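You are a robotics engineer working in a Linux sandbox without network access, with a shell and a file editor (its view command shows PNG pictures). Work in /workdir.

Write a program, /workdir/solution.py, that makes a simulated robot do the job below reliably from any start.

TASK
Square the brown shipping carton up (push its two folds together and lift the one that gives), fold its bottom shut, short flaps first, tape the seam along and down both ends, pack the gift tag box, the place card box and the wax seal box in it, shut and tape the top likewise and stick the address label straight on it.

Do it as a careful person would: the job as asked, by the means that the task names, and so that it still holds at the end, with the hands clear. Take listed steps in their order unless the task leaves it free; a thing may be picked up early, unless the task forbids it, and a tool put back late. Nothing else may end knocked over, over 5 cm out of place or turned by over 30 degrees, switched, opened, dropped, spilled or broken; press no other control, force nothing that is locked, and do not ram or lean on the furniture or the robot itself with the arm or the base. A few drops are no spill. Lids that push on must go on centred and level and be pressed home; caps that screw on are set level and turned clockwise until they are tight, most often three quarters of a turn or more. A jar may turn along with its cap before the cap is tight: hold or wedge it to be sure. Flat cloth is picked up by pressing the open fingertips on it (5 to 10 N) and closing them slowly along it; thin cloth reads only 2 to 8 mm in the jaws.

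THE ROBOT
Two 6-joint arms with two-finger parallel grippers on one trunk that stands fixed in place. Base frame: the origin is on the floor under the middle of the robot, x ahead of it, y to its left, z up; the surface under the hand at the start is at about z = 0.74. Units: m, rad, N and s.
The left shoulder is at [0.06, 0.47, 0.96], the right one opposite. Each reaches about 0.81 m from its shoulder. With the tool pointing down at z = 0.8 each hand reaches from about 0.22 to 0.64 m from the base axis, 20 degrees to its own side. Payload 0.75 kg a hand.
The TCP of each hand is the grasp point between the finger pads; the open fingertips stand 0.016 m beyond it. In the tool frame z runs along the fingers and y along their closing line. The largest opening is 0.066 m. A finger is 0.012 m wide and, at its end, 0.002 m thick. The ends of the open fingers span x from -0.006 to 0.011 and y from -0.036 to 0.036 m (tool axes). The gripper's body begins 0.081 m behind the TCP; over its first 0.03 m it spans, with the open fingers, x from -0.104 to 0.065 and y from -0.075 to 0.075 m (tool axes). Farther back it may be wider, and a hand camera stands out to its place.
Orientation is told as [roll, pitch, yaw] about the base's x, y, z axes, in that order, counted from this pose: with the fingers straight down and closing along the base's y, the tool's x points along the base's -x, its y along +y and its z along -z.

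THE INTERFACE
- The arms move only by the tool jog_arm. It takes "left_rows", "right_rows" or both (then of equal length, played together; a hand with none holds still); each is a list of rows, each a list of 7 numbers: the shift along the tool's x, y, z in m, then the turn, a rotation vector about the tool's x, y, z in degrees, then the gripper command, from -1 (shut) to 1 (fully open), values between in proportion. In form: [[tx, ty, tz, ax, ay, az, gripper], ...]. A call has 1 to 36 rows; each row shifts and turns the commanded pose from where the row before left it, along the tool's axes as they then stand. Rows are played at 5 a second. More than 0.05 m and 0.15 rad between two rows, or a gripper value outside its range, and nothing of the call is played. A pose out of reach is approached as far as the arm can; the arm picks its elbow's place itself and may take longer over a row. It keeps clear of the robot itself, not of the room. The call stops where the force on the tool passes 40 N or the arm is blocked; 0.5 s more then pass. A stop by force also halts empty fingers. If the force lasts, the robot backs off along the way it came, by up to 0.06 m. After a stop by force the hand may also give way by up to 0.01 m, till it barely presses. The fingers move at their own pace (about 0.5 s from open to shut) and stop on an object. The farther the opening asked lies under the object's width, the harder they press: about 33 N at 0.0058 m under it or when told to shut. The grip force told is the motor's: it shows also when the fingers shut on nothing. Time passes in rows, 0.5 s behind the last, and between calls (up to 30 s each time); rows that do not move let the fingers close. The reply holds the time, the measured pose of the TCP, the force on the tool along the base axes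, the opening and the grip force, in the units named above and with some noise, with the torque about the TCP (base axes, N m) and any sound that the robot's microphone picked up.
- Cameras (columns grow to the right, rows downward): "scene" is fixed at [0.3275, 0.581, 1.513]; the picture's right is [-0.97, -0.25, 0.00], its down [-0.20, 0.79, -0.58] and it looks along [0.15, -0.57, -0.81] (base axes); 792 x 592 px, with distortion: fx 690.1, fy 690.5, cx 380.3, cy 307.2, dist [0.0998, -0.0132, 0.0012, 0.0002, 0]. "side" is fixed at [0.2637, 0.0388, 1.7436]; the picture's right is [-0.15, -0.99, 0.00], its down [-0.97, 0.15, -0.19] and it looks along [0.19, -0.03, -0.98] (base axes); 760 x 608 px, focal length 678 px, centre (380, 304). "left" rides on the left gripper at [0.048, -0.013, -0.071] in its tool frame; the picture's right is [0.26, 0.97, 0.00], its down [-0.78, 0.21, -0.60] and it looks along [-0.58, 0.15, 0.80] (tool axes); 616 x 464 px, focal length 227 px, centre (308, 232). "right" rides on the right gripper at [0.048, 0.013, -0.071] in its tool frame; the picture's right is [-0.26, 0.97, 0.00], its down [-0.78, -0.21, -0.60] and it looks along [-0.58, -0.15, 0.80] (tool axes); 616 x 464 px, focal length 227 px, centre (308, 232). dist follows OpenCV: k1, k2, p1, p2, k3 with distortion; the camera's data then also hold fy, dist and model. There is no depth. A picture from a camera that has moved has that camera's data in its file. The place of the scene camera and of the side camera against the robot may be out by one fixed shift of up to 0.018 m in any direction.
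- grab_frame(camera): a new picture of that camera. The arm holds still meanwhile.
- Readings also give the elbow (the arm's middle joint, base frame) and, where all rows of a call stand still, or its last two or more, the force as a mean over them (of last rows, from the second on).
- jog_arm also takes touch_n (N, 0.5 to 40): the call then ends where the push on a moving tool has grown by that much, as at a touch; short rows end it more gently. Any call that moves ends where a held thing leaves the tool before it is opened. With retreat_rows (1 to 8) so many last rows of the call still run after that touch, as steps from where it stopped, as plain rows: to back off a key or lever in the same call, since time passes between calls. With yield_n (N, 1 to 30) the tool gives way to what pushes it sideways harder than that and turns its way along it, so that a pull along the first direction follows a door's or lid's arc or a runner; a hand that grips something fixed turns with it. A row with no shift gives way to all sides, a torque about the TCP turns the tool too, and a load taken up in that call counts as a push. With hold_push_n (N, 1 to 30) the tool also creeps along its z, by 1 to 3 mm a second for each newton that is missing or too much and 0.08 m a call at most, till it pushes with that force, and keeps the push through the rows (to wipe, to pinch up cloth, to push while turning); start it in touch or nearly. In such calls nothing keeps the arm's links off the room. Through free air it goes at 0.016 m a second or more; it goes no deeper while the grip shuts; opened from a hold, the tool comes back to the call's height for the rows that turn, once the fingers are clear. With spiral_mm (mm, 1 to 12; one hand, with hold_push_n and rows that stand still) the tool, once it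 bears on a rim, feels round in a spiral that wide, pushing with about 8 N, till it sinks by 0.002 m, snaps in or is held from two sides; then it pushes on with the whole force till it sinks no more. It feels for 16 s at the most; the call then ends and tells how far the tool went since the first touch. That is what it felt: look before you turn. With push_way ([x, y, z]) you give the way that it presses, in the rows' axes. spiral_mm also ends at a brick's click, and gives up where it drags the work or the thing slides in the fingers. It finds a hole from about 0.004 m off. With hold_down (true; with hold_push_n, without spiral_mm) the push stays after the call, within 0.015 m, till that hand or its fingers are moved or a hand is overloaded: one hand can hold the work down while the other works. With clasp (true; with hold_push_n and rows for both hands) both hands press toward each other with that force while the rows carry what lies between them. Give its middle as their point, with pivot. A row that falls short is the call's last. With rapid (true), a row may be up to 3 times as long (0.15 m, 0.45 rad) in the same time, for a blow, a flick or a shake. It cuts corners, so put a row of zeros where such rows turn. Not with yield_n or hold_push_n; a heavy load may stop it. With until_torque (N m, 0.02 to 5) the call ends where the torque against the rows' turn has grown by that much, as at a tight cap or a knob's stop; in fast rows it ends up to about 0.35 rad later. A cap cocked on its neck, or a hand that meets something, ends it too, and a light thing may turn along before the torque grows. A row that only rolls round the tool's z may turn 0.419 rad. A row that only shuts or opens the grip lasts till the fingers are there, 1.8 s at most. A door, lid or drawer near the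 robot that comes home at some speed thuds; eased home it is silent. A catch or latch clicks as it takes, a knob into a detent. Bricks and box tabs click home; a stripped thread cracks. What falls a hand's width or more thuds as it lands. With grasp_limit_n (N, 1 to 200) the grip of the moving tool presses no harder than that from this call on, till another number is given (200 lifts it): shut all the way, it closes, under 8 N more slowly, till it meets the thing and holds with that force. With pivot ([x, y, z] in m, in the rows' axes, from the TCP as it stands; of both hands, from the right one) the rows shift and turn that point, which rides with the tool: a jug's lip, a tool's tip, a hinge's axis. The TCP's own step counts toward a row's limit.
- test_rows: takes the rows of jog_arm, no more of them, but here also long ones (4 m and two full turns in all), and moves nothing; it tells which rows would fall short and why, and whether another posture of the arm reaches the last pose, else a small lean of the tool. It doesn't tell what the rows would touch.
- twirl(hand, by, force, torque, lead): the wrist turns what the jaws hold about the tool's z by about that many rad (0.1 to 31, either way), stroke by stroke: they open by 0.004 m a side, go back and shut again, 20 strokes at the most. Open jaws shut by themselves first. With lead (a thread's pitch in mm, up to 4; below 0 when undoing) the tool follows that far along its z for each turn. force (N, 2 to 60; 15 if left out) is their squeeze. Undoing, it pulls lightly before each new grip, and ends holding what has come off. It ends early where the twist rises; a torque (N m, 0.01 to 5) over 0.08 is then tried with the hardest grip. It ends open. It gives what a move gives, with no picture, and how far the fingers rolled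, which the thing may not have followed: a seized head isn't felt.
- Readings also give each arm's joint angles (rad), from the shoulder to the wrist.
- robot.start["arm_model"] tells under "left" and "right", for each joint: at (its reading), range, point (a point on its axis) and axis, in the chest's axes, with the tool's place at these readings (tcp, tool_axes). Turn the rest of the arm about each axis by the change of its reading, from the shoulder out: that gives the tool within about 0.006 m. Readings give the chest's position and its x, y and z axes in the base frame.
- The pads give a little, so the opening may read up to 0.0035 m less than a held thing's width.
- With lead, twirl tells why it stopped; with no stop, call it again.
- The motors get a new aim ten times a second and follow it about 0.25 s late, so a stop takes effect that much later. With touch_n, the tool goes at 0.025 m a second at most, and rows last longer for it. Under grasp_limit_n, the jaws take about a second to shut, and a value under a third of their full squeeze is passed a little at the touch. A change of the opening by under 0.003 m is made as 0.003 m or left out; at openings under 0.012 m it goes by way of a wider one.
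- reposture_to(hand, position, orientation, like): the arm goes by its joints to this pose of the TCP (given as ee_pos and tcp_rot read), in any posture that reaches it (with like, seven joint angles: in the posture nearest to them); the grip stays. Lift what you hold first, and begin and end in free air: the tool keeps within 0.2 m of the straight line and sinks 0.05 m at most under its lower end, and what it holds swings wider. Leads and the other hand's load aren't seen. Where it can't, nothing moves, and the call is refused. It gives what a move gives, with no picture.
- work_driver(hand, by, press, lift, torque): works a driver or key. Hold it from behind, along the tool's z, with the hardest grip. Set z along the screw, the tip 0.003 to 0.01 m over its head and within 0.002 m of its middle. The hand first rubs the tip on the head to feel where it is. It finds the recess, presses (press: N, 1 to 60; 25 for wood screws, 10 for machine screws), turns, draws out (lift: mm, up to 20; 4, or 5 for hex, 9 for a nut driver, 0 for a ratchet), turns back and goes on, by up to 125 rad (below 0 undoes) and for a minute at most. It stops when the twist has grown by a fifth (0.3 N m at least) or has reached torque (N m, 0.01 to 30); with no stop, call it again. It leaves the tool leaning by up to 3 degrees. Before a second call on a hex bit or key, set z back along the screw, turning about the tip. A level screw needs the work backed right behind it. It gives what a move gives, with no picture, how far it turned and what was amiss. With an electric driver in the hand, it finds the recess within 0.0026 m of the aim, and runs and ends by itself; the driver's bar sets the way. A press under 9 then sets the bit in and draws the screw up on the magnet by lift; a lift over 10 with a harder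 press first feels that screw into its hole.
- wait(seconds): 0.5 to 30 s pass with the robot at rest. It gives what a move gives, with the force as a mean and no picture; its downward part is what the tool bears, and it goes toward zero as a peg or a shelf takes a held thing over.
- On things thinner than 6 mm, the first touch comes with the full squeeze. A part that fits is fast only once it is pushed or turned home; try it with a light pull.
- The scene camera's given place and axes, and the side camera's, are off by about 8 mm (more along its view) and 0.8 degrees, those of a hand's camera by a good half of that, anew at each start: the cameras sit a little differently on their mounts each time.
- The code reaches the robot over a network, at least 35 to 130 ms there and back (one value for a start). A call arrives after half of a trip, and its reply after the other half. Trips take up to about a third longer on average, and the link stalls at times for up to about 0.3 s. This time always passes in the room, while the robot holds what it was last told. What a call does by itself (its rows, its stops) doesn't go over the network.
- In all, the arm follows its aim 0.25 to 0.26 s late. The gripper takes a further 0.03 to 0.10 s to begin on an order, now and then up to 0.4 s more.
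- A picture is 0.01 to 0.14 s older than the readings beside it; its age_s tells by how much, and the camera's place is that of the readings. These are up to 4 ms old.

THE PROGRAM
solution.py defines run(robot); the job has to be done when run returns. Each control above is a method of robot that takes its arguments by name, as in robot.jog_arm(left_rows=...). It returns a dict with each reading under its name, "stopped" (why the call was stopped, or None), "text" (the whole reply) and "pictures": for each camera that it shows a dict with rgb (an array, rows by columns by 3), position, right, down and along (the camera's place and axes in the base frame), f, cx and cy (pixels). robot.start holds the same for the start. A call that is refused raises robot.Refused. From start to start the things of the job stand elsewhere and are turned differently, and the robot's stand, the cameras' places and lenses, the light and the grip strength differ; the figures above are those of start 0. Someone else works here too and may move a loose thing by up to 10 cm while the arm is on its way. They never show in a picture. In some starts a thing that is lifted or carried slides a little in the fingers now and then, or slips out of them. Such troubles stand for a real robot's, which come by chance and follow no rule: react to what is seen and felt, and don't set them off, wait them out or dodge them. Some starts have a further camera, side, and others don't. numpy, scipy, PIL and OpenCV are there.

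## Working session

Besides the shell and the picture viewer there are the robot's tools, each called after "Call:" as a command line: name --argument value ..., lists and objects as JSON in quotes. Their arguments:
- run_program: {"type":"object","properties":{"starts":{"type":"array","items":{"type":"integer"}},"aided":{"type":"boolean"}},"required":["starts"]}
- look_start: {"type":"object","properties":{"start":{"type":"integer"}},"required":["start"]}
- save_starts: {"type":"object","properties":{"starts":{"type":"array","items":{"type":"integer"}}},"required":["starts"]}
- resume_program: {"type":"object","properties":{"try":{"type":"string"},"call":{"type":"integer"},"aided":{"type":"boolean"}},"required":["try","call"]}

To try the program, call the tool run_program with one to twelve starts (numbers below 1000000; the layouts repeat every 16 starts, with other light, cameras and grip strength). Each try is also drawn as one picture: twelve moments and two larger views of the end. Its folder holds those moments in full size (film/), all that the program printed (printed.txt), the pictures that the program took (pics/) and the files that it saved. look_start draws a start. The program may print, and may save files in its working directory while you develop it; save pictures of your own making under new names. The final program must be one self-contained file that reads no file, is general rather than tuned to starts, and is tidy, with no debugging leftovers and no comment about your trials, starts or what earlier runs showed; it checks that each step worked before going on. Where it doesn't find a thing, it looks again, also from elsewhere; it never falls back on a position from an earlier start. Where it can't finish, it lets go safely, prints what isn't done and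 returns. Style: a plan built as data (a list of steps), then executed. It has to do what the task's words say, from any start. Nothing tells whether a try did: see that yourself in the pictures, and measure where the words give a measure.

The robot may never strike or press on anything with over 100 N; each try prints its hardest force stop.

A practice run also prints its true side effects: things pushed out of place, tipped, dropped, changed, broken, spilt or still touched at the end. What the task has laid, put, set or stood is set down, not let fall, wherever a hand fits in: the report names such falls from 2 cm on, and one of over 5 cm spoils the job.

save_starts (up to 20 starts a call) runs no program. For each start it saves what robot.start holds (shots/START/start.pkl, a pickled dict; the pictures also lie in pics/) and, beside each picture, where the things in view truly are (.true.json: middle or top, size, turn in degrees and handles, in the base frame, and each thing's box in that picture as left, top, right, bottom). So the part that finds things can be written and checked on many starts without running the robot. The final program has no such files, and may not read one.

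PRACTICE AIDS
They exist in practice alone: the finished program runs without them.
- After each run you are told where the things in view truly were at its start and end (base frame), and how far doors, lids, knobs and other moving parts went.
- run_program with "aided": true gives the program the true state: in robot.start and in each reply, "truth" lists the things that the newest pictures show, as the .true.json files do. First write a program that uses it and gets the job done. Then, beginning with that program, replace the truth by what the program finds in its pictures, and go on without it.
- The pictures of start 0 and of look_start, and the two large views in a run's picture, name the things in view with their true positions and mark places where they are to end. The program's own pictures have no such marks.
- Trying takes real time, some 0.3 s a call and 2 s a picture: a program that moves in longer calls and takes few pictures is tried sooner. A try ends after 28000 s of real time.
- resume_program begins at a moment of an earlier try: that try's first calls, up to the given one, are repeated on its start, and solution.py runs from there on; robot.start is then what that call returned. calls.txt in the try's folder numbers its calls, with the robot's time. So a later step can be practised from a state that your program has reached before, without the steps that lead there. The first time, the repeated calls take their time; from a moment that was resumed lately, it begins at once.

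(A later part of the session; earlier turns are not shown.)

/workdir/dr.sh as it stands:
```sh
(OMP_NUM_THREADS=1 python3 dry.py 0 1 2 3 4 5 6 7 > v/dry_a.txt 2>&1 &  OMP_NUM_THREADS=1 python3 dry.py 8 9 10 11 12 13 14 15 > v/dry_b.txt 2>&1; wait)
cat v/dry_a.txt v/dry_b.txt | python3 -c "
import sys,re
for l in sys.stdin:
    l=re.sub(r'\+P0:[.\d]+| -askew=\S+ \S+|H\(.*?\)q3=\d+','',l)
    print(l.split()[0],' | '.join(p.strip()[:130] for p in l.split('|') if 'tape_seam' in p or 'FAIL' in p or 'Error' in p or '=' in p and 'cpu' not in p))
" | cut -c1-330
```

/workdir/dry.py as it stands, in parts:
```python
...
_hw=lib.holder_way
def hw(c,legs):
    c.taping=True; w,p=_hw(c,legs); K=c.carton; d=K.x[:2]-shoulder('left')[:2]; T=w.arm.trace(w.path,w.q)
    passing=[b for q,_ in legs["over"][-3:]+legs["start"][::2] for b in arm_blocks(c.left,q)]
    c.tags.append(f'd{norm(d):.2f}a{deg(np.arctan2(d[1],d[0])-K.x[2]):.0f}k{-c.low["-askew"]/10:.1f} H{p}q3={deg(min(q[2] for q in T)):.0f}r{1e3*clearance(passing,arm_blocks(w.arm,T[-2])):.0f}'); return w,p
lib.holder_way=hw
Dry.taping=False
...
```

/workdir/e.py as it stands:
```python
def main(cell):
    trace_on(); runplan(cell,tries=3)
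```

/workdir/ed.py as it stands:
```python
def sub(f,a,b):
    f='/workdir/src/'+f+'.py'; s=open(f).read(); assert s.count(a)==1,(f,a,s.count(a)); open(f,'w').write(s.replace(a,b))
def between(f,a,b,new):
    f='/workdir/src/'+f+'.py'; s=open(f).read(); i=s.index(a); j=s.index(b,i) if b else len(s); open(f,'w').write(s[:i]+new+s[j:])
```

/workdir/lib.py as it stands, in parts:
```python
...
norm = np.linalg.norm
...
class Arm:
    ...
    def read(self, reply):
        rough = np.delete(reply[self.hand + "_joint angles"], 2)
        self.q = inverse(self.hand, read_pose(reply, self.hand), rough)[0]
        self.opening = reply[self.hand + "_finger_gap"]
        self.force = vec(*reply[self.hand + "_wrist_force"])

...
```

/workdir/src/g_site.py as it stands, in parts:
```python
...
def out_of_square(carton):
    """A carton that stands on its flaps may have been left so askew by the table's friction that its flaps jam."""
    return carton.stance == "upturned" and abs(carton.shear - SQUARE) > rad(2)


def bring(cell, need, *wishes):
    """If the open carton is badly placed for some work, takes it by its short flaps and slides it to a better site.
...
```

```bash
cd /workdir; cat src/k_fold.py src/y_plan.py; sed -n 80,120p dry.py
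```

```text
# ---------------------------------------------------------------- folding an end shut

def on_flap(carton, k, angle, radius, shift, R, force=0.0, off=0.0, finger=0.0):
    """The pose that pushes on a standing carton's flap, folded so far, at that distance from its crease."""
    hinge, t = carton.hinge(k), rad(angle)
    normal = hinge.R @ vec(-np.cos(t), 0, np.sin(t))
    point = hinge(radius * vec(np.sin(t), 0, np.cos(t))) + (CARD / 2 + off) * normal + shift
    return pressing(point, normal, R, finger).pushing(-force * normal)


def flap_path(carton, k, last, radius, shift, axes, force, finger=0.0):
    """From clear above a flap onto it, and round with it to the last angle; axes(angle) gives the hand's axes."""
    first = min(deg(carton.flaps[k]), last - 20)

    def at(angle, force=0.0, off=0.0):
        return on_flap(carton, k, angle, radius, shift, axes(angle), force, off, finger)

    angles = np.linspace(first, last, int((last - first) / 12) + 2)
    return [at(first, off=0.03) + 0.04 * EZ, at(first, off=0.018)] + [at(a, force * min(1, (a - first) / 45)) for a in angles]


def short_path(carton, arm, last, across):
    inward = arm.side * carton.u
    return flap_path(carton, 2 + arm.side, last, 0.05, across * carton.w, lambda a: aim(slant(inward, 50 - a / 8), -inward), 5)


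def holding_path(carton, arm):
    """One open finger presses the short flap on its side down; then the hand rights itself, a finger on each flap."""
    inward, k, where = arm.side * carton.u, 2 + arm.side, 0.046 * carton.w

    def axes(lean):
        return aim(rot(rad(10) * carton.u) @ slant(inward, lean), -carton.w)

    finger = -0.0345 * np.sign(axes(0)[:, 1] @ inward)
    path = flap_path(carton, k, 97, 0.0725, where, lambda a: axes(28), 3.5, finger)
    path += [on_flap(carton, k, 97, 0.0725, where, axes(lean), force, 0, finger) for lean, force in ((17, 3.5), (6, 7))]
    return path + [path[-1] + 0.015 * EZ, path[-1] + (0.1 * EZ - 0.04 * outward(arm, carton.top))]


def long_flap_hold(carton, arm, k, angle, lean=65, roll=-1):
    """The pose that pinches a long flap, folded so far, by its end on the hand's side."""
    inward, flap = arm.side * carton.u, carton.hinge(k) @ Pose(R=rot(rad(angle) * EY))
    z = inward * np.sin(rad(lean)) - flap.R[:, 2] * np.cos(rad(lean))
    return tips_at(flap(0.048 * EZ) - 0.08 * inward, aim(z, roll * flap.R[:, 2]))


def pinching_way(cell, arm, k):
    """The fingers take a long flap by its end, turn it about its crease and let it come back half way."""
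    carton, paths, arm.grip = cell.carton, [], grip_for(0.03)
    angles = np.linspace(min(deg(carton.flaps[k]), 50), 78, 9)
    for how in product((65, 75, 85), (-1, 1)):
        start, *poses = (long_flap_hold(carton, arm, k, angle, *how) for angle in (*angles, 68, 58, 48))
        pushing = [pose.pushing(-(3 + angle / 25) * EZ) for pose, angle in zip(poses, angles[1:])]
        paths.append([backed(start, 0.045) + 0.03 * EZ, backed(start, 0.045), start] + pushing + poses[-3:])
    return Way(arm, paths, cell.obstacles("carton"))


def folding_costs(cell, carton, sites, holder, helper):
    """The costs of shutting an end with one hand as the holder of the short flaps."""
    hands = [(holder, pose) for pose in holding_path(carton, holder)[-3:-1]]
    hands += [(arm, pose) for arm in (holder, helper) for pose in short_path(carton, arm, 100, 0)[1::5]]
    hands += [(arm, long_flap_hold(carton, arm, k, angle)) for arm, k in ((helper, 0), (holder, 2)) for angle in (0, 78)]
    return site_costs(cell, carton, sites, hands)


def closing_costs(cell, carton, sites):
    return np.minimum(folding_costs(cell, carton, sites, cell.left, cell.right), folding_costs(cell, carton, sites, cell.right, cell.left))


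def fold_states(carton):
    return [carton.folded(*angles) for angles in ((0, 57, 0, 57), (42, 88, 42, 88), (42, 88, 0, 88), (0, 0, 0, 0))]


def fold_short_flaps(cell):
    """Both hands fold the short flaps in together. They spring back half way."""
    carton = cell.known("carton", *fold_states(cell.carton))
    if carton.flaps[1::2].min() > rad(40):
        return
    carton = bring(cell, closing_costs, taping_costs)
    for _ in range(2):
        if out_of_square(carton):
            carton = bring(cell, closing_costs, taping_costs)
    cell.left.grip = cell.right.grip = -1.0
    ways = [Way(arm, [short_path(carton, arm, 100, 0)]) for arm in (cell.left, cell.right)]
    cell.approach("carton", *ways)
    cell.move({way.arm: way.path[2:] for way in ways}, 0.1)
    cell.call("wait", seconds=3)
    cell.move({way.arm: eased(way.path[:-4:-1]) + [way.path[-3] + (0.06 * EZ - 0.02 * way.arm.side * carton.u)] for way in ways}, 0.12)
    cell.things["carton"] = cell.carton.folded(0, 57, 0, 57)
    if cell.locate(*fold_states(cell.carton)[::3]).flaps[1::2].min() < rad(40):
        raise Trouble("the short flaps have not stayed folded")


def hold_short_flaps(cell, holder, helper):
    """Both hands press the short flaps down, and the holder takes both over. Returns the path by which it is to leave."""
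    carton, holder.grip, helper.grip = cell.carton, 1.0, -1.0
    hold, press = Way(holder, [holding_path(carton, holder)]), Way(helper, [short_path(carton, helper, 93, -0.02)])
    cell.approach("carton", hold, press)
    cell.move({holder: hold.path[2:-4], helper: press.path[2:]}, 0.08)
    cell.move({holder: hold.path[-4:-2]}, 0.05)
    cell.move({helper: [helper.goal + 0.01 * EZ, helper.goal + (0.07 * EZ - 0.06 * helper.side * carton.u)]}, 0.1)
    return hold.path[-2:]


def turn_long_flap(cell, way, last):
    cell.move({way.arm: way.path[2]}, 0.08)
    cell.pinch(way.arm)
    cell.move({way.arm: way.path[3:last]}, 0.1)


def fold_long_flaps(cell):
    """One hand holds the short flaps down while the other folds the near long flap over them; then it folds the far flap.
    With both flaps in their fingers, the hands slide the carton to a better site for taping if there is need."""
    carton, arms = cell.known("carton", *fold_states(cell.carton)), (cell.left, cell.right)
    holder, helper = min(arms, arms[::-1], key=lambda pair: folding_costs(cell, carton, carton.x[None, :3], *pair)[0])
    if carton.flaps[1::2].min() < rad(80) or carton.flaps[0] < rad(25):
        leaving = hold_short_flaps(cell, holder, helper)
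        near = pinching_way(cell, helper, 0)
        cell.begin(near)
        turn_long_flap(cell, near, -3)
        cell.move({holder: leaving}, 0.1)
    else:
        near = pinching_way(cell, helper, 0)
        cell.approach("carton", near)
        turn_long_flap(cell, near, -3)
    cell.things["carton"] = cell.carton.folded(78, 88, deg(cell.carton.flaps[2]), 88)
    far = pinching_way(cell, holder, 2)
    cell.begin(far)
    turn_long_flap(cell, far, 5)
    cell.move({helper: near.path[-3:], holder: far.path[5:-3]}, 0.1)
    cell.call("wait", seconds=6)
    cell.move({holder: far.path[-3:]}, 0.1)
    carton = cell.things["carton"] = cell.carton.folded(42, 88, 42, 88)
    site, gain = best_site(cell, carton, [taping_costs, holding(*((arm, arm.goal) for arm in arms))])
    if gain > 0.6:
        slide(cell, arms, carton, site, 2)
    cell.release(arms, 0.02)
    cell.move({arm: backed(arm.goal, 0.05) for arm in arms}, 0.1)
    flaps = cell.locate(cell.carton, *fold_states(cell.carton)[::2]).flaps
    if flaps[::2].min() < rad(25) or flaps[1::2].min() < rad(78):
        raise Trouble("the long flaps have not stayed over the short ones")


# ---------------------------------------------------------------- the job

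PLAN = [
    ("set the cameras and the arms against the mat", calibrate),
    ("find the things", survey),
    ("lift the flat carton's fold", lift_fold),
    ("square the carton up", bend_square),
    ("stand it with its bottom up", roll_up, "upturned"),
    ("fold the bottom's short flaps", fold_short_flaps),
    ("fold the bottom's long flaps", fold_long_flaps),
    ("tape the bottom", tape_seam),
    ("tip the carton over", tip_over),
    ("stand it upright", roll_up, "upright"),
    *((f"pack the {name}", pack, name) for name in BOXES),
    ("fold the top's short flaps", fold_short_flaps),
    ("fold the top's long flaps", fold_long_flaps),
    ("tape the top", tape_seam),
    ("take the address label", take_label),
    ("stick the label on", stick_label),
    ("see that the label lies straight", check_label),
]
TRIES = 4


def attempt(cell, text, step, *arguments):
    """Carries a step out, anew after any trouble. Returns whether it came off."""
    for _ in range(TRIES):
        try:
            step(cell, *arguments)
            return True
        except (Trouble, cell.robot.Refused) as trouble:
            print(f"Trying to {text}: {trouble}")
            with suppress(Trouble, cell.robot.Refused):
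                cell.recover()
    return False


def leave(cell):
    """Sets down what is still carried, and takes the hands clear."""
    for arm in cell.arms.values():
        if arm.carried in cell.things:
            put_back(cell, arm)
    if cell.things:
        cell.travel({arm: parked(arm) for arm in cell.arms.values()})


def run(robot):
    cell = Cell(robot)
    failed = next((k for k, step in enumerate(PLAN) if not attempt(cell, *step)), None)
    attempt(cell, "take the hands clear", leave)
    print("The job is done." if failed is None else "Not done: " + "; ".join(text for text, *_ in PLAN[failed:]) + ".")
    for a in cell.arms.values(): a.aim=a.q=parked(a); a.command=forward(a.hand,a.aim)
    cell.things={n:Carton('lying',x) if n=='carton' else Thing(n).at(x) for n,x in w.items() if n!='mat'}
    b=np.array([w[n] for n in BOXES]); cell.things['board']=Thing('board').at(np.r_[b[:,:2].mean(0),b[0,2]])
    out=[]; t=time.time()
    for k,(text,step,*args) in list(enumerate(PLAN+[('leave',leave)]))[2:]:
        cell.low={}; cell.who={}; cell.tags=[]; err=None
        try: step(cell,*args)
        except Trouble as e:
            import traceback; err=f'{e} @'+'<'.join(f'{f.name}:{f.lineno}' for f in traceback.extract_tb(sys.exc_info()[2])[:0:-1][:4])
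        bad=' '.join(f'{n}={v:.0f}{cell.who.get(n,"")}' for n,v in cell.low.items() if v<WARN[n] or verbose)
        c=cell.carton.x; where=f'({c[0]:.2f},{c[1]:.2f},{deg(c[2]):.0f})' if cell.tags or step is roll_up else ''
        if bad or err or where: out.append(f'{k}:{step.__name__[:10]}{where}{"".join("+"+t for t in cell.tags)} {bad}'+(f' FAIL {err}' if err else ''))
        if err: break
    return f'#{s} t={robot.t:.0f} p={cell.pics} cpu={time.time()-t:.0f} '+(' | ' if not verbose else '\n').join(out)
if __name__=='__main__':
    from multiprocessing import Pool
    S=[int(a) for a in sys.argv[1:] if a[0]!='-'] or list(W)
    with Pool(2) as p:
        for r in p.imap(partial(dry,verbose='-v' in sys.argv),S): print(r,flush=True)
```

```bash
cd /workdir; cat src/l_tape.py src/m_label.py
```

```text
# ---------------------------------------------------------------- taping a seam

TAIL = 0.044
ACROSS, ASIDE = 0.014, -0.042                           # where the holding fingers end: across the seam, and beside the gun


def skew(lean):
    """How fully the gun is skewed. Only at a low slope do the jaws bear its weight and its push on the left end together,
    and there it is rolled a little, to keep the hand up."""
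    return np.clip((30 - lean) / 18, 0, 1)


def gun_on(carton, hold, along, depth, face, lean, force=0.0, off=0.0):
    """The hand's pose with the gun's roller on the seam's line, so far along it to the left and so far below the top.
    face is -90 on the right end, 0 on the top and 90 on the left end; lean is the gun's slope."""
    ahead = -carton.u
    normal = ahead * np.sin(rad(face)) + EZ * np.cos(rad(face))
    nose, side = -(ahead * np.cos(rad(lean)) + EZ * np.sin(rad(lean))), np.cross(EZ, ahead)
    R = rot(rad(4) * skew(lean) * EZ) @ rot(rad(18) * skew(lean) * ahead) @ np.column_stack([nose, np.cross(side, nose), side])
    roller = carton.top + along * ahead - depth * EZ + (ROLLER_RADIUS + off) * normal
    return (Pose(roller - R @ ROLLER, R) @ hold).pushing(-force * normal + 0.2 * force * np.cross(side, normal))


# The gun's way, leg by leg: along, depth, face, lean, force and how far off the carton.
GUN_LEGS = {
    "wait": [(0.16, 0, 0, 42, 0, 0.15)],
    "over": [(0.02, 0, 0, 44, 0, 0.12), (-0.07, 0, 0, 46, 0, 0.09), (-END, 0, -25, 51, 0, 0.05), (-END, 0, -90, 63, 0, 0.012),
             (-END, TAIL, -90, 72, 0, 0.007)],
    "start": [(-END, TAIL, -90, 73, 0), (-END, TAIL, -90, 75, 7, -0.016), (-END, 0.02, -90, 73, 7, -0.016), (-END, -0.004, -90, 69, 6, -0.013),
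              (-END, -0.018, -90, 67, 3, -0.012), (-0.1, 0, 0, 66, 4), (-0.1, 0, 0, 67, 0, 0.008), (-0.085, 0, 0, 68, 0, 0.008),
              (-0.083, 0, 0, 69, 8, -0.002), (-0.05, 0, 0, 75, 8, -0.002)],
    "along": [(along, 0, 0, 79, 8, -0.002) for along in (-0.025, 0.02, 0.065, 0.105)] + [(0.103, 0, 0, lean, 5) for lean in (70, 60, 50)],
    "round": [(0.103, 0, 0, 42, 0, 0.012), (END + 0.008, 0, 0, 30, 0, 0.012), (END + 0.024, 0, 0, 20, 0, 0.004), (END, 0.009, 90, 12, 0, 0.01)],
    "press": [(END, 0.009, 90, 12, 4, off) for off in (-0.003, -0.008, -0.013, -0.018)],
    "tilt": [(END, 0.02, 90, 20, 4, -0.004), (END, 0.026, 90, 28, 4, -0.004)],
    "cut": [(END, 0.028, 90, lean, 6, -0.005) for lean in (35, 41, 46, 51, 56)],
    "away": [(END, 0.036, 90, 48, 0, 0.02), (END, 0, 90, 45, 0, 0.025), (END, 0, 10, 42, 0, 0.1)]}


def gun_legs(carton, arm, hold):
    """The tracks of the gun's legs, and by how much of the allowed slack the gun has to be turned askew."""
    places = [where for leg in GUN_LEGS.values() for where in leg]
    path = [gun_on(carton, hold, *where) for where in places]
    slacks = [carton.level.R @ np.diag(rad(vec(4, 2, 8) + skew(where[3]) * vec(4, 0, -5))) for where in places]
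    track, worst = arm.bend(path, hold.inv()(ROLLER), slacks)
    entries = iter(zip(track, (pose.push for pose in path)))
    return {name: [next(entries) for _ in leg] for name, leg in GUN_LEGS.items()}, worst


def flat_on(carton, along, turn, across, height, force=0.0, lean=70):
    """The pose in which the back of the shut fingers lies flat across the seam."""
    way = rot(rad(turn) * EZ) @ carton.w
    R = aim(slant(way, lean), EZ)
    return Pose(carton.top - along * carton.u + across * carton.w + height * EZ - R @ vec(-0.001, 0, 0.016), R).pushing(-force * EZ)


def shutting_path(carton, along, turn):
    """The fingers come down flat on both long flaps, and go with the far one's edge till both are shut."""
    first = min(carton.flaps[2], rad(45))
    path = [flat_on(carton, along, turn, ACROSS + FLAP * (1 - np.sin(a)), FLAP * np.cos(a), 14 * (a - first) / (np.pi / 2 - first))
            for a in np.linspace(first, np.pi / 2, 5)]
    return [path[0] + (0.04 * EZ - 0.06 * carton.w), path[0] + 0.018 * EZ] + path


def taping_costs(cell, carton, sites):
    """The gun has to be turned askew where the seam runs too straight away from the left shoulder or begins too far from
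    it, and where it runs so far across, or ends so near, that the wrist comes to its end."""
    x, y = (sites[:, :2] - shoulder("left")[:2]).T
    distance, across, height = np.hypot(x, y), deg(np.arctan2(y, x) - sites[:, 2]), carton.top[2] - TABLE
    askew = np.max([30 * distance + 8.7 * height - 0.09 * across - 14.8, 0.24 * (across - 19), 19.5 - 30 * distance - 18 * height], 0)
    gun = [gun_on(carton, GUN_HOLD, *GUN_LEGS[leg][k]) @ GUN_HOLD.inv() for leg, k in (("over", -1), ("cut", 0), ("away", 0))]
    hands = [(cell.right, flat_on(carton, 0.035, 0, across, 0)) for across in (ACROSS, ASIDE)]
    cost = site_costs(cell, carton.folded(90, 90, 90, 90), sites, hands, [block for pose in gun for block in placed(pose, GUN.blocks)])
    return cost + 0.4 * askew ** 3 + lack(sites[:, 0] - 0.35, 0.05)


def holder_way(cell, legs):
    """The way for the hand that holds the flaps shut, out of the way of the gun's arm; its along and turn; and how it
    leans when it has stepped aside, where the robot's body is near."""
    arm, carton, leans, found = cell.right, cell.carton, (70, 59), []
    passing = [block for q, _ in legs["over"][-3:] + legs["start"][::2] for block in arm_blocks(cell.left, q)]
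    for place in product((0.035, 0.015, 0.055), (0, -10, 10, 20, -20)):
        paths = [shutting_path(carton, *place) + [flat_on(carton, *place, ASIDE, -0.03, 0, lean)] for lean in leans]
        way = Way(arm, paths, cell.obstacles("carton"), 0.45)
        if way.path:
            room = clearance(passing, arm_blocks(arm, arm.trace(way.path, way.q)[-2]))
            found.append((min(0.012, room) + 0.05 * way.ease - 0.0001 * len(found), way, place, leans[way.choice]))
    if not found:
        raise Trouble("the flaps are out of reach")
    return max(found, key=lambda f: f[0])[1:]


def peering_way(cell, arm):
    """To where an open hand's camera sees the end of the carton on its side, and the top."""
    inward, arm.grip = arm.side * cell.carton.u, 1.0
    end = cell.carton.top - END * inward
    axes = [aim(slant(rot(rad(turn) * EZ) @ inward, lean), EZ) for lean in (50, 38) for turn in (0, 25, -25)]
    return Way(arm, [[backed(tips_at(end, R), 0.14)] * 2 for R in axes], cell.obstacles())


def tape_shares(carton, views):
    """How much tape shows along the seam and down the right and the left end. Gloss and shade change the tape's colour,
    so it is told by how it differs from the card to both sides."""
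    def share(places, normal):
        points = carton.top + np.array(places)[:, None] @ carton.level.R.T + np.outer((0, -0.042, 0.042), carton.w)
        seen, taped = np.zeros((2, len(places)), bool)
        for view in views:
            uv = view.project(points)
            shown = (view.inside(uv) & (view.sample(uv, view.hidden) == 0)).all(1) & (unit(view.pose.p - points[0, 0]) @ normal > 0.25)
            f = view.sample(uv) * (0.4, 1, 1)
            seen |= shown
            taped |= shown & (norm(f[:, :1] - f[:, 1:], axis=-1).min(1) > 0.08)
        return taped.sum() / max(seen.sum(), len(places) / 2)

    seam = [(along, across, 0) for along in np.arange(-0.1, 0.101, 0.01) for across in (-0.009, 0.009)]
    ends = [[(k * END, across, -depth) for depth in (0.011, 0.028) for across in (-0.008, 0, 0.008)] for k in (1, -1)]
    return share(seam, EZ), share(ends[0], carton.u), share(ends[1], -carton.u)


def glide_until(cell, arm, track, speed, sound):
    """Goes along a track entry by entry, till that sound is heard."""
    for entry in track:
        cell.glide({arm: [entry]}, speed)
        if sound in cell.reply.get("heard", ""):
            break


def lay_left_tail(cell, legs, opening):
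    """Presses the roller on the left end till the tape takes, runs it up to the edge and down, and tilts the gun till the
    blade cuts. As the push pries the jaws wider than that opening, the roller sinks nine times as far."""
    left, carton = cell.left, cell.carton
    cell.glide({left: legs["round"]}, 0.06)
    glide_until(cell, left, legs["press"], 0.04, "rip")
    rise = np.clip(carton.top[2] - left.pose(left.point)[2] + 9 * (left.opening - opening) - 0.007, 0, 0.025)
    cell.move({left: [(left.goal + (0.002 * carton.u + height * EZ)).pushing(left.push) for height in (rise, rise, rise - 0.023)]}, 0.03)
    cell.glide({left: legs["tilt"]}, 0.06)
    glide_until(cell, left, legs["cut"], 0.06, "snap")
    cell.glide({left: legs["away"]}, 0.1)


def run_tape(cell):
    """The right hand holds the flaps shut and the carton down, while the left one runs the gun up the right end, along
    the seam and down the left end."""
    left, right = cell.left, cell.right
    cell.check_hold(left)
    legs, right.grip = gun_legs(cell.carton, left, left.hold)[0], -1.0
    cell.travel({left: legs["wait"][0][0]})
    holder, place, lean = holder_way(cell, legs)
    cell.approach("carton", holder)
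    right.point = vec(-0.008, 0, -0.002)
    cell.move({right: holder.path[2:-1]}, 0.05)
    carton, support = cell.carton.folded(90, 90, 90, 90).fitted(cell.views(), WIDE)
    legs, askew = gun_legs(carton, left, left.hold)
    if support < SEEN or askew > 3:
        raise Trouble("the carton is not shut, or not where the gun can be run over it")
    cell.things["carton"] = carton
    cell.glide({left: legs["over"][:-2]}, 0.15)
    cell.settle(left)
    cell.glide({left: legs["over"][-2:]}, 0.08)
    cell.taped.append(carton.stance)
    opening = left.opening
    cell.glide({left: legs["start"]}, 0.033)
    aside = [(ACROSS, 0), (ACROSS, 0.014), (ASIDE, 0.014, 0, lean), (ASIDE, 0, 0, lean), (ASIDE, 0, 13, lean)]
    cell.move({right: [flat_on(carton, *place, *where) for where in aside]}, 0.08)
    cell.glide({left: legs["along"]}, 0.05)
    lay_left_tail(cell, legs, opening)
    cell.move({right: [right.goal + 0.04 * EZ, holder.path[0]]}, 0.12)
    right.point = TIP


def tape_seam(cell):
    """Takes the gun, tapes the seam, puts the gun back and looks at the tape."""
    left = cell.left
    shut = [cell.carton.folded(90, 90, 90, 90)] * (cell.carton.stance in cell.taped)
    carton = cell.known("carton", cell.carton.folded(42, 88, 42, 88), *shut)
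    if carton.stance not in cell.taped and best_site(cell, carton, [taping_costs])[1] > 2 * DETOUR:
        if left.carried:
            put_back(cell, left)
        fold_long_flaps(cell)
    if not left.carried:
        leans = (0, 0), (6, 0), (-6, 0), (6, 6), (-12, 0), (12, 8), (18, 10), (24, 12), (30, 16)
        take(cell, left, "tape gun", [(GUN_HOLD, rad(vec(*lean, 0))) for lean in leans], 0.047, 200)
    run_tape(cell)
    put_back(cell, left)
    cell.begin(*(peering_way(cell, arm) for arm in cell.arms.values()))
    views = cell.views()
    seam, *ends = tape_shares(cell.locate(cell.carton, views=views), views)
    if seam < 0.85 or min(ends) < (0.8 if cell.taped.count(carton.stance) < 3 else 0.4):
        raise Trouble("the tape does not run along the seam and down both ends")


# ---------------------------------------------------------------- the address label

SLOPES = (55, 45, 35, 27)
JAWS = (0.058, 0.046, 0.034, 0.022)


def label_axes(ahead, slope, swing, roll):
    """The hand's axes with the label's end between the pads: it runs ahead and down, and the hand is swung in its plane."""
    R = aim(slant(ahead, slope), roll * np.cross(ahead, EZ))
    return rot(roll * rad(swing) * R[:, 1]) @ R


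def label_place(carton):
    """The label's frame on the near top flap, along the seam."""
    return Pose(carton.top - 0.04 * carton.w, carton.level.R @ rot(-SQUARE * EZ))


def laying_path(carton, slope, swing, roll):
    """The label's far end comes down first and the rest follows it; then the fingers draw back."""
    first, touch = 0.04 - 0.065 * np.sin(rad(slope)), 0.065 * np.cos(rad(slope))
    steps = [(first, touch + over) for over in (0.053, 0.018, 0.003)] + [(-0.0244, 0.009), (-0.045, 0.009), (-0.06, 0.012), (-0.08, 0.04)]
    return [tips_at(label_place(carton)((0, along, height)), label_axes(carton.u, slope, swing, roll)) for along, height in steps]


def laying_way(cell, swing, roll):
    """The hand lies as flat as the carton's top lets it."""
    paths = [laying_path(cell.carton, slope, swing, roll) for slope in SLOPES]
    return Way(cell.left, paths, cell.obstacles("carton") + placed(Pose(-0.008 * EZ), cell.carton.blocks()), 0.2)


def smoothing_path(carton, lean):
    """The fingertips press the label's far end, its middle and its near end."""
    def press(along, force, height):
        touch = pressing(label_place(carton)(along * EY), EZ, aim(slant(-carton.u, lean), -carton.u))
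        return [touch + height * EZ, touch, touch.pushing(-force * EZ), touch, touch + height * EZ]

    far, middle, near = press(0.028, 6, 0.012), press(0.003, 9, 0.008), press(-0.026, 6, 0.025)
    return [far[0] + (0.05 * EZ + 0.01 * carton.u)] + far + middle + [middle[1] + 0.025 * EZ] + near + [near[-1] + 0.04 * EZ]


def peeling_path(feeder, slope, swing, roll):
    """The lower finger comes under the label's free end and bends it up. It stays there while the jaws close by steps;
    then the hand peels the label off."""
    ahead = feeder.pose.R[:, 1]
    R, along, across = label_axes(ahead, slope, swing, roll), slant(ahead, slope), slant(ahead, slope + 90)
    under = tips_at(feeder.pose((0, -0.083, 0.0755)) + 0.012 * along + (JAWS[0] / 2 - 0.01) * across, R)
    bent = tips_at(feeder.pose((0, -0.058, 0.0755)) - 0.014 * along, R)
    return ([backed(under, 0.025) + 0.05 * EZ, backed(under, 0.025), under, under + 0.008 * across]
            + [bent + (opening - JAWS[-1]) / 2 * across for opening in JAWS] + [bent + (0.022 * EZ - 0.008 * ahead), bent + 0.08 * EZ])


def take_label(cell):
    """The left hand pinches the label's free end and peels it off the feeder."""
    arm, feeder, _ = cell.left, cell.known("label feeder"), cell.known("carton")
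    arm.grip = -1.0
    holds = [hold for hold in product((0, 25, -25, 45, -45), (1, -1)) if laying_way(cell, *hold).ease > 0.05]
    arm.grip, options = grip_for(JAWS[0]), [(slope, *hold) for slope in (*SLOPES, 22) for hold in holds]
    way = Way(arm, [peeling_path(feeder, *option) for option in options], cell.obstacles("label feeder"), 0.15)
    cell.approach("label feeder", way)
    cell.move({arm: way.path[2:4]}, 0.04)
    for pose, opening in zip(way.path[4:], JAWS):
        arm.grip = grip_for(opening)
        cell.move({arm: pose}, 0.04)
    cell.grip(arm, 0)
    cell.move({arm: way.path[-2:]}, 0.04)
    cell.label_hold = options[way.choice][1:]
    if agreement(cell.views(*cell.fixed, "left"), is_dark, cell.things["label feeder"].pose(FEEDER.patches[1][1])).mean() < 0.05:
        cell.release([arm], 0.03)
        raise Trouble("the label has not come off the feeder")
    cell.carry(arm, "label")


def stick_label(cell):
    """The left hand lays the label on the top; the right one presses it on, and holds it while the left one lets go."""
    left, right = cell.left, cell.right
    if not left.carried:
        return
    cell.known("carton")
    lay = laying_way(cell, *cell.label_hold)
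    cell.approach("carton", lay)
    cell.move({left: lay.path[2:4]}, 0.03)
    right.grip = grip_for(0.02)
    press = Way(right, [smoothing_path(cell.carton, lean) for lean in (12, 22, 32, 42)])
    cell.begin(press)
    cell.move({right: press.path[2:9]}, 0.035)
    cell.release([left], 0.012)
    cell.move({left: lay.path[4:]}, 0.03)
    cell.move({right: press.path[9:]}, 0.04)


def check_label(cell):
    """Looks at the label from up to three places."""
    cell.left.grip = cell.right.grip = 1.0
    for back in (0.25, 0.15, 0.35):
        cell.watch(cell.carton.top, 0.0, back)
        views = cell.views()
        place = label_place(cell.locate(cell.carton, views=views))
        label, support = Thing("label", place).fitted(views, WIDE)
        if support >= SEEN and label.pose.gap(place)[1] < rad(10):
            return
    raise Trouble("the label is not seen to lie straight on the top")
```

```bash
cd /workdir; python3 - <<'E'
s=open('dry.py').read()
s=s.replace("c.taping=True; w,p=_hw(c,legs);","c.taping=True; w,p,ln=_hw(c,legs);").replace("return w,p\n","return w,p,ln\n")
open('dry.py','w').write(s)
E
./mk e.py; time bash dr.sh; cp -r src bak/src_096
```

```text
/workdir/lib.py:29: 
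return 
r r = _umath_linalg.det(a, signature=signature)
multiprocessing.pool.RemoteTraceback: 
""" 
Traceback 
File 
result result = (True, func(*args, **kwds))
~~~~^^^^^^^^^^^^^^^ 
File 
try: 
~~~~^^^^^^^^^^^^ 
File 
carton carton = bring(cell, closing_costs, taping_costs)
File 
slide(cell, 
~~~~~^^^^^^^^^^^^^^^^^^^^^^^^^^^^^^^^^^^^ 
File 
def def h(cell,*a,**k): cell.tags.append(f if f=='slide' else f'push{a[1]:.2f}'); return g(cell,*a,**k)
~^^^^^^^^^^^^^ 
File 
cell.move({arm: 
~~~~~~~~~^^^^^^^^^^^^^^^^^^^^^^^^^^^^^^^^^^^^^^^^^^^^^^^^^^^^^^^^^^^^^^^^^^^^^^^^^^^^^^^^^^^^^^^^^^^^^^^^^^^^^^^^^^^^^^^^^^^^^^^^^^^^^^^ 
File 
self.glide({arm: 
~~~~~~~~~~^^^^^^^^^^^^^^^^^^^^^^^^^^^^^^^^^^^^^^^^^^^^^^^^^^^^^^^^^^^^^^^^^^^^^^^^^^^^^^^^^^^^^^^^^^^^^^^ 
File 
self.play(fine, 
~~~~~~~~~^^^^^^^^^^^^^^^^^ 
File 
super().play(tracks,**o) 
~~~~~~~~~~~~^^^^^^^^^^^^ 
File 
rows rows = {arm.hand + "_rows": [arm.row(*track[min(k, len(track) - 1)]) for k in range(first, min(count, first + 36))]
~~~~~~~^^^^^^^^^^^^^^^^^^^^^^^^^^^^^^^^ 
File 
shift, shift, turn = step.p, rotvec(step.R)
~~~~~~^^^^^^^^ 
File 
return 
~~~~~~~~~~~~~~~~~~~~^^^ 
File 
File 
u, u, s, vh = gufunc(a, signature=signature)
~~~~~~^^^^^^^^^^^^^^^^^^^^^^^^ 
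File 
raise raise LinAlgError("SVD did not converge")
numpy.linalg.LinAlgError: numpy.linalg.LinAlgError: SVD did not converge
""" Traceback (most recent call last):
  File "<string>", line 5, in <module>
    print(l.split()[0],' | '.join(p.strip()[:130] for p in l.split('|') if 'tape_seam' in p or 'FAIL' in p or 'Error' in p or '=' in p and 'cpu' not in p))
          ~~~~~~~~~^^^
IndexError: list index out of range

real	0m26.955s
user	0m49.712s
sys	0m2.866s
```

```bash
cd /workdir; cat src/g_site.py src/i_turn.py; cat sh.py; python3 sh.py 093 | cut -c1-260
```

```text
# ---------------------------------------------------------------- where the carton should be

REACH = 0.585                                           # how far from the shoulder a wrist works well
DETOUR = 1.2                                            # what it costs to have the carton moved once more
FIELD_CORNER, FIELD_STEP = vec(0.1, -0.6, TABLE), 0.004


def lack(margin, wanted):
    """A cost that is 0 while a margin is as wide as wanted, and 1 when it is used up."""
    return np.maximum(0, 1 - margin / wanted) ** 2


def room_field(cell):
    """On a grid over the table: how far it is to the nearest thing other than the carton."""
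    x, y, z = (low + np.arange(0, size, FIELD_STEP) for low, size in zip(FIELD_CORNER, (0.7, 1.2, 0.12)))
    field = np.inf
    for pose, half in cell.obstacles("carton"):
        beside = (np.abs((table_grid(x, y, TABLE) - pose.p) @ pose.R) - half)[..., :2].max(-1)
        field = np.minimum(field, np.maximum(beside[..., None], z - pose.p[2] - half[2]))
    return field


def site_costs(cell, carton, sites, hands=(), blocks=()):
    """How badly each site (x, y, yaw) suits some work, which is told for the carton where it is: the carton has to be on
    the table, the hands ([(arm, pose)]) at ease, and all of them and the further blocks clear of the other things."""
    turns = Rotation.from_euler("z", sites[:, 2:] - carton.x[2]).as_matrix()

    def moved(points, which=slice(None)):
        return (np.reshape(points, (-1, 3)) - carton.x[:3] * (1, 1, 0)) @ turns[which].swapaxes(1, 2) + sites[which, None] * (1, 1, 0)

    cost = lack(moved(carton.feet())[..., 0].min(1) - cell.edge, 0.015)
    for arm in {arm for arm, _ in hands}:
        poses = [pose for other, pose in hands if other is arm]
        places, axes = moved([pose.p for pose in poses]) - arm.error[6:9], turns[:, None] @ [pose.R for pose in poses]
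        cost += lack(REACH - norm(places - HAND * axes[..., 2] - shoulder(arm.hand), axis=-1).max(1), 0.02)
        cost += lack(arm.ease(solutions(arm.hand, places, axes) - arm.error[:6]).max(0).min(1) - 0.1, 0.12)
    blocks = [*carton.blocks(), *blocks]
    points = np.vstack([surface(blocks, 0.02), *corners(blocks), *(pose(hand_points()) for _, pose in hands)])
    points, room, field = points[points[:, 2] < TABLE + 0.11], np.full(len(sites), -0.03), room_field(cell)
    for some in np.array_split(np.flatnonzero(cost < cost.min() + 5), 20):
        room[some] = map_coordinates(field, (moved(points, some) - FIELD_CORNER).T / FIELD_STEP, order=0, mode="nearest").min(0)
    return cost + lack(room, 0.02) + 2 * lack(room, 0.007)


def best_site(cell, carton, needs, wishes=()):
    """The carton at the best site, and how much better that is than where it is. The needs, and the wishes of later
    work, are functions that give the costs of sites."""
    axes = np.arange(cell.edge + 0.04, 0.6, 0.014), np.arange(-0.2, 0.26, 0.014), rad(np.arange(-105, -54, 5))
    sites = np.vstack([np.stack(np.meshgrid(*axes), -1).reshape(-1, 3), carton.x[:3]])
    costs = 2 * norm(sites[:, :2] - carton.x[:2], axis=1) + 0.5 * np.abs(wrap(sites[:, 2] - carton.x[2]))
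    costs += sum(need(cell, carton, sites) for need in needs) + sum(np.minimum(DETOUR, wish(cell, carton, sites)) for wish in wishes)
    return carton.at(sites[costs.argmin()]), costs[-1] - costs.min()


def holding(*hands):
    """The need to keep these holds ((arm, pose)) on the carton."""
    return lambda cell, carton, sites: site_costs(cell, carton, sites, hands)


def slide(cell, arms, carton, site, lead=0.0, speed=0.05):
    """The hands, as they hold the carton, take it over the table to a site."""
    distance, turn = carton.level.gap(site.level)
    steps = np.linspace(0, 1, int(max(distance / 0.02, turn / 0.1)) + 2)[1:]
    paths = {arm: [carton.level.toward(site.level, t) @ carton.level.inv() @ arm.goal for t in steps] for arm in arms}
    cell.move({arm: [pose.pushing(arm.push + lead * unit(path[-1].p - arm.goal.p)) for pose in path] for arm, path in paths.items()}, speed)
    cell.things["carton"] = site


def flap_holds(cell, carton):
    """For each hand that is to slide the open carton, the poses in which it may pinch a short flap by its free edge."""
    if carton.stance == "lying":
        up = carton.level.R @ vec(np.cos(carton.shear), 0, np.sin(carton.shear))
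        point = carton.pose((-LENGTH / 2 - 0.001, 0.026 - HEIGHT / 2 - FLAP, 0.001)) + 0.105 * up
        return {cell.right: [tips_at(point, aim(carton.w * np.cos(rad(lean)) - up * np.sin(rad(lean)), roll * up))
                             for lean in (48, 38, 56) for roll in (-1, 1)]}
    flaps = {arm: carton.hinge(2 + arm.side) @ Pose(R=rot(carton.flaps[2 + arm.side] * EY)) for arm in (cell.left, cell.right)}
    return {arm: [tips_at(flap((FLAP - 0.022) * EZ), aim(carton.w * np.sin(rad(lean)) - flap.R[:, 2] * np.cos(rad(lean)), roll * carton.w))
                  for lean, roll in ((20, -1), (20, 1), (32, -1), (5, -1), (-12, -1))] for arm, flap in flaps.items()}


def out_of_square(carton):
    """A carton that stands on its flaps may have been left so askew by the table's friction that its flaps jam."""
    return carton.stance == "upturned" and abs(carton.shear - SQUARE) > rad(2)


def bring(cell, need, *wishes):
    """If the open carton is badly placed for some work, takes it by its short flaps and slides it to a better site.
    If it stands out of square, the hands turn these flaps a little beyond square."""
    carton = cell.carton
    if need(cell, carton, carton.x[None, :3])[0] < 0.6 * DETOUR and not out_of_square(carton):
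        return carton
    holds = flap_holds(cell, carton)
    site, gain = best_site(cell, carton, [need, holding(*((arm, poses[0]) for arm, poses in holds.items()))], wishes)
    if gain < 0.6 * DETOUR and not out_of_square(carton):
        return carton
    if carton.stance == "upturned":
        site = site.sheared(90.5 + np.clip(0.5 * (90 - deg(carton.shear)), -3, 3))
    ways, arms, ends = [], list(holds), flap_holds(cell, site)
    for arm in arms:
        arm.grip = grip_for(0.03)
        paths = [[backed(hold, 0.06) + 0.04 * EZ, backed(hold, 0.06), hold, end, backed(end, 0.05)] for hold, end in zip(holds[arm], ends[arm])]
        ways.append(Way(arm, paths, cell.obstacles("carton") + cell.table))
    cell.approach("carton", *ways)
    cell.move({way.arm: way.path[2] for way in ways}, 0.06)
    cell.pinch(*arms)
    slide(cell, arms, cell.carton, site, 1.5)
    cell.move({way.arm: ends[way.arm][way.choice] for way in ways}, 0.03)
    cell.release(arms, 0.025)
    cell.move({arm: backed(arm.goal, 0.06) for arm in arms}, 0.1)
    return cell.locate(cell.carton)


# ---------------------------------------------------------------- turning the carton over

def rolling_hold(carton, lean=25):
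    """In the lying carton's frame: the pose in which the left hand pinches the upper of the flaps toward the robot."""
    point = vec(WIDTH * np.cos(carton.shear) - 0.018, 0.026 - HEIGHT / 2 - FLAP, WIDTH * np.sin(carton.shear) + CARD / 2)
    return tips_at(point, aim(heading(rad(90 - lean)), -EX))


def rolled(carton):
    """The carton as it stands when it has been rolled away from the robot, and the point that it rolls on."""
    stance, end = ("upturned", HEIGHT / 2 + FLAP) if carton.stance == "lying" else ("upright", HEIGHT / 2 + CARD)
    middle = carton.level((WIDTH / 2 * np.cos(carton.shear), end + CARD + WIDTH / 2, 0))
    return Carton(stance, np.r_[middle[:2], carton.x[2:4]]), vec(0, end, -CARD)


def rolling_path(carton, site, hold):
    pivot, start, end = rolled(carton)[1], carton.pose @ hold, site.pose @ hold
    path = [backed(start, 0.045) + 0.08 * EZ, backed(start, 0.045), start]
    for angle in range(6, 91, 6):
        t = np.clip((angle - 12) / 60, 0, 1)
        R = carton.level.toward(site.level, t).R @ rot(-rad(angle) * EX)
        path.append(Pose(carton.pose(pivot) * (1 - t) + site.pose(pivot) * t - R @ pivot, R) @ hold)
    return path + [backed(end, 0.05)]


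def rolling_hands(cell, carton):
    """The left hand's poses as it begins to roll the lying carton."""
    path = rolling_path(carton, rolled(carton)[0], rolling_hold(carton))
    return [(cell.left, path[k]) for k in (1, 2, 5)]


def roll_up(cell, stance):
    """The left hand takes the lying carton by a flap, and rolls it onto its far end at a site that suits the work to come."""
    arm, carton = cell.left, cell.carton
    if carton.stance != stance:
        carton = cell.known("carton", rolled(carton)[0])
    if carton.stance == stance:
        return
    standing = rolled(carton)[0]
    work = [packing_costs] * (stance == "upright") + [closing_costs, taping_costs]
    site = best_site(cell, standing, [holding((arm, standing.pose @ rolling_hold(carton))), work[0]], work[1:])[0]
    arm.grip = 0.2
    way = Way(arm, [rolling_path(carton, site, rolling_hold(carton, lean)) for lean in (25, 33, 15, 41)], cell.obstacles("carton"))
    cell.approach("carton", way)
    cell.move({arm: way.path[2]}, 0.08)
    cell.pinch(arm)
    cell.move({arm: way.path[3:-1]}, 0.1)
    cell.release([arm], 0.04)
    cell.move({arm: way.path[-1]}, 0.1)
    cell.things["carton"] = site
    if cell.locate(site, carton).stance != stance:
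        raise Trouble("the carton has not stayed standing")


def tipped(carton):
    """The upturned carton as it lies when it has been tipped away from the robot."""
    middle = carton.level((WIDTH / 2 * np.cos(carton.shear), WIDTH / 2 + CARD + FLAP + HEIGHT / 2, 0))
    return Carton("tipped", np.r_[middle[:2], carton.x[2], np.pi - carton.shear])


def tipping_path(carton, site, arm):
    """The shut fingertips press on an end wall, at its upper near corner, and go round the carton's far foot, which they
    draw over the table so that the carton comes to lie at the site."""
    first = carton.level @ Pose((WIDTH / 2 + CARD) * EY)
    last = site.level @ tipped(carton).level.inv() @ first

    def at(angle, force=0.0, off=0.0):
        foot = first.toward(last, np.clip((angle - 8) / 52, 0, 1)) @ Pose(R=rot(-rad(angle) * EX))
        point, inward = foot((-arm.side * (END + off) - 0.057 / np.tan(carton.shear), 0.015 - WIDTH, 0.15)), arm.side * foot.R[:, 0]
        return tips_at(point, aim(slant(inward, 80), foot.R[:, 1])).pushing(force * inward)

    return ([at(0, off=0.04) + 0.09 * EZ, at(0, off=0.02), at(0)] + [at(angle, 8) for angle in range(0, 91, 5)]
            + [at(90), at(90, off=0.025), at(90, off=0.04) + 0.1 * EZ])


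def tip_over(cell):
    """Both hands clasp the taped carton by its ends and tip it onto its far wall."""
    carton, arms = cell.carton, (cell.left, cell.right)
    if carton.stance == "upturned":
        carton = cell.known("carton", tipped(carton))
    if carton.stance == "tipped":
        return
    lying = tipped(carton)
    hands = [(arm, pose) for arm in arms for pose in tipping_path(carton, lying, arm)[-10::4]]
    site = best_site(cell, lying, [holding(*hands, *rolling_hands(cell, lying))])[0]
    cell.left.grip = cell.right.grip = -1.0
    ways = [Way(arm, [tipping_path(carton, site, arm)]) for arm in arms]
    cell.approach("carton", *ways)
    for first, last, speed in ((2, 4, 0.04), (4, -2, 0.08), (-2, None, 0.15)):
        cell.move({way.arm: way.path[first:last] for way in ways}, speed)
    carton, cell.things["carton"] = cell.carton, site
    if cell.locate(site, carton).stance != "tipped":
        raise Trouble("the carton has not tipped over")


# sh.py run : true shear from the bend to the short flaps
import sys,glob,pickle,re
for run in sys.argv[1:]:
  for d in sorted(glob.glob(f'/workdir/runs/{int(run):03d}_start*')):
    L=pickle.load(open(d+'/log.pkl','rb')); txt=open(d+'/out.txt').read()
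    m={int(a):int(b) for a,b in re.findall(r'--- (\d+) .*\[call (\d+)',txt)}
    out=[]; last=None
    for e in L:
        if e['n'] in (m.get(4),m.get(5),m.get(6)): out.append('|')
        if m.get(3,0)<=e['n']<=m.get(6,m.get(5,9999)+12):
            v=[t['now'] if 'back' not in t['name'] else 180-t['now'] for t in e['rep'].get('truth',[]) if t['name'].endswith('wall') and 'now' in t]
            if v and (last is None or abs(v[0]-last)>0.3): last=v[0]; out.append(f"{last:.1f}" if last>60 else '')
    print(d.split('/')[-1],' '.join(o for o in out if o))
093_start100 135.0 91.5 | 91.1 90.0 | 89.2 |
093_start101 135.0 91.6 | 91.2 88.7 | |
093_start103 135.0 91.6 | 91.2 89.0 88.6 | |
093_start104 135.0 91.4 | 89.3 | 88.6 87.8 |
093_start106 135.0 91.5 | 91.0 88.9 88.6 | 89.2 |
093_start107 135.0 91.4 | 91.0 88.9 88.4 | |
093_start109 135.0 91.4 | 91.0 90.6 | 90.1 |
093_start110 135.0 91.4 | 91.1 89.4 | 89.1 |
093_start38 135.0 91.5 | 91.1 89.4 | 88.7 |
093_start96 133.8 134.3 90.1 | 85.5 |
093_start97 135.0 91.5 | 90.8 94.2 90.1 | 89.1 87.6 |
093_start99 135.0 91.6 | 91.2 89.7 | 89.3 |
```

```bash
cd /workdir; sed -n 1,60p src/a_geo.py; diff bak/src_093/g_site.py src/g_site.py; diff bak/src_093/k_fold.py src/k_fold.py
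```

```text
from contextlib import suppress
from copy import copy
from itertools import product

import cv2
import numpy as np
from scipy.ndimage import map_coordinates
from scipy.optimize import least_squares
from scipy.spatial.transform import Rotation

# ---------------------------------------------------------------- geometry

EX, EY, EZ = np.eye(3)
TABLE = 0.74
rad, deg = np.radians, np.degrees
norm = np.linalg.norm


class Trouble(Exception):
    """A step did not come off."""


def vec(*a):
    return np.array(a, float)


def unit(v):
    v = np.asarray(v, float)
    return v / norm(v)


def rot(v):
    """Rotation matrix of a rotation vector."""
    t = norm(v)
    if t < 1e-12:
        return np.eye(3)
    x, y, z = np.asarray(v) / t
    k = np.array([[0, -z, y], [z, 0, -x], [-y, x, 0]])
    return np.eye(3) + np.sin(t) * k + (1 - np.cos(t)) * k @ k


def rotvec(R):
    return Rotation.from_matrix(R).as_rotvec()


def wrap(a, period=2 * np.pi):
    return (a + period / 2) % period - period / 2


def heading(a):
    return vec(np.cos(a), np.sin(a), 0)


def aim(z, x):
    """Axes whose z is as given and whose x lies as near as it can to the given one."""
    z = unit(z)
    x = unit(x - z * (z @ np.asarray(x, float)))
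    return np.column_stack([x, np.cross(z, x), z])


80a81,85
> def out_of_square(carton):
>     """A carton that stands on its flaps may have been left so askew by the table's friction that its flaps jam."""
>     return carton.stance == "upturned" and abs(carton.shear - SQUARE) > rad(2)
> 
> 
82c87,88
<     """If the open carton is badly placed for some work, takes it by its short flaps and slides it to a better site."""
---
>     """If the open carton is badly placed for some work, takes it by its short flaps and slides it to a better site.
>     If it stands out of square, the hands turn these flaps a little beyond square."""
84c90
<     if need(cell, carton, carton.x[None, :3])[0] < 0.6 * DETOUR:
---
>     if need(cell, carton, carton.x[None, :3])[0] < 0.6 * DETOUR and not out_of_square(carton):
88c94
<     if gain < 0.6 * DETOUR:
---
>     if gain < 0.6 * DETOUR and not out_of_square(carton):
90,91c96,99
<     ways, shift, arms = [], site.level @ carton.level.inv(), list(holds)
<     for arm, poses in holds.items():
---
>     if carton.stance == "upturned":
>         site = site.sheared(90.5 + np.clip(0.5 * (90 - deg(carton.shear)), -3, 3))
>     ways, arms, ends = [], list(holds), flap_holds(cell, site)
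>     for arm in arms:
93c101
<         paths = [[backed(hold, 0.06) + 0.04 * EZ, backed(hold, 0.06), hold, shift @ hold, backed(shift @ hold, 0.05)] for hold in poses]
---
>         paths = [[backed(hold, 0.06) + 0.04 * EZ, backed(hold, 0.06), hold, end, backed(end, 0.05)] for hold, end in zip(holds[arm], ends[arm])]
99c107
<     cell.move({arm: eased([arm.goal]) for arm in arms})
---
>     cell.move({way.arm: ends[way.arm][way.choice] for way in ways}, 0.03)
79a80,82
>     for _ in range(2):
>         if out_of_square(carton):
>             carton = bring(cell, closing_costs, taping_costs)
```

```bash
cd /workdir; cp bak/src_093/g_site.py src/g_site.py; python3 - <<'E'
from ed import *
sub('k_fold',"""    for _ in range(2):
        if out_of_square(carton):
            carton = bring(cell, closing_costs, taping_costs)
""","")
sub('a_geo',"    return v / norm(v)\n","    return v / max(norm(v), 1e-12)\n")
E
./mk e.py; time bash dr.sh
```

```text
#0 7:tape_seam(0.38,0.05,-75)+d0.53a23k1.3 r21 | 15:tape_seam(0.44,0.05,-70)+d0.56a22k0.8 r13
#1 7:tape_seam(0.47,0.07,-70)+d0.57a25k1.6 r14+P2:0.28 | 12:pack q3r=41[ approach:1762] | 13:fold_short(0.46,0.08,-95)+slide q3r=41[ approach:1408] | 15:tape_seam(0.47,0.05,-70)+d0.58a24k1.3 r16
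#2 7:tape_seam(0.43,0.08,-70)+d0.53a23k1.4 r17 | 15:tape_seam(0.44,0.05,-70)+d0.56a22k0.9 r14
#3 7:tape_seam(0.38,0.05,-75)+d0.53a23k1.3 r21 | 15:tape_seam(0.44,0.05,-70)+d0.56a22k0.8 r13
#4 7:tape_seam(0.39,0.04,-75)+d0.55a23k1.3 r25 | 15:tape_seam(0.42,0.04,-70)+d0.56a20k1.0 r12
#5 7:tape_seam(0.38,0.05,-75)+d0.53a23k1.4 r21 | 15:tape_seam(0.44,0.05,-70)+d0.56a22k0.9 r14
#6 7:tape_seam(0.37,0.04,-75)+d0.53a21k1.0 r25 | 15:tape_seam(0.43,-0.02,-80)+d0.61a27k1.9 r16 lim=6[ move:2047] | 17:stick_labe arms=-1[l8/r8 move:2188]
#7 7:tape_seam(0.39,0.04,-75)+d0.54a22k1.2 r25 | 15:tape_seam(0.43,0.05,-70)+d0.56a22k0.9 r15
#8 7:tape_seam(0.37,0.01,-80)+d0.55a24k1.4 r16 | 14:fold_long_(0.43,-0.02,-80)+slide obst=3[l8/label move:1378] | 15:tape_seam(0.43,-0.02,-80)+d0.61a27k1.9 r16 lim=6[ move:2047] | 17:stick_labe arms=-1[l8/r8 move:2188]
#9 7:tape_seam(0.39,0.04,-75)+d0.54a22k1.2 r25 | 15:tape_seam(0.42,-0.02,-80)+d0.60a26k1.8 r15 lim=6[ move:2047]
#10 7:tape_seam(0.39,0.04,-75)+d0.54a22k1.2 r25 | 15:tape_seam(0.43,0.02,-75)+d0.58a25k1.1 r17 | 17:stick_labe arms=-7[l8/r8 move:2188]
#11 7:tape_seam(0.43,0.07,-70)+d0.54a22k1.2 r17 | 15:tape_seam(0.43,0.04,-70)+d0.57a20k1.1 r11
#12 7:tape_seam(0.39,0.04,-75)+d0.54a22k1.2 r25 | 15:tape_seam(0.44,0.05,-70)+d0.57a22k0.9 r14 | 17:stick_labe arms=-1[l8/r8 move:2188]
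#13 7:tape_seam(0.39,0.04,-75)+d0.54a22k1.2 r25 | 15:tape_seam(0.42,0.04,-70)+d0.56a20k1.0 r12
#14 7:tape_seam(0.39,0.04,-75)+d0.54a22k1.2 r25 | 15:tape_seam(0.41,0.05,-60)+d0.55a10k1.4 r17+P2:0.28
#15 7:tape_seam(0.38,0.05,-75)+d0.53a23k1.3 r21 | 15:tape_seam(0.42,0.04,-65)+d0.56a15k1.5 r17 obst=3[l17/label move:2047]
real	2m42.096s
user	5m7.480s
sys	0m11.288s
```

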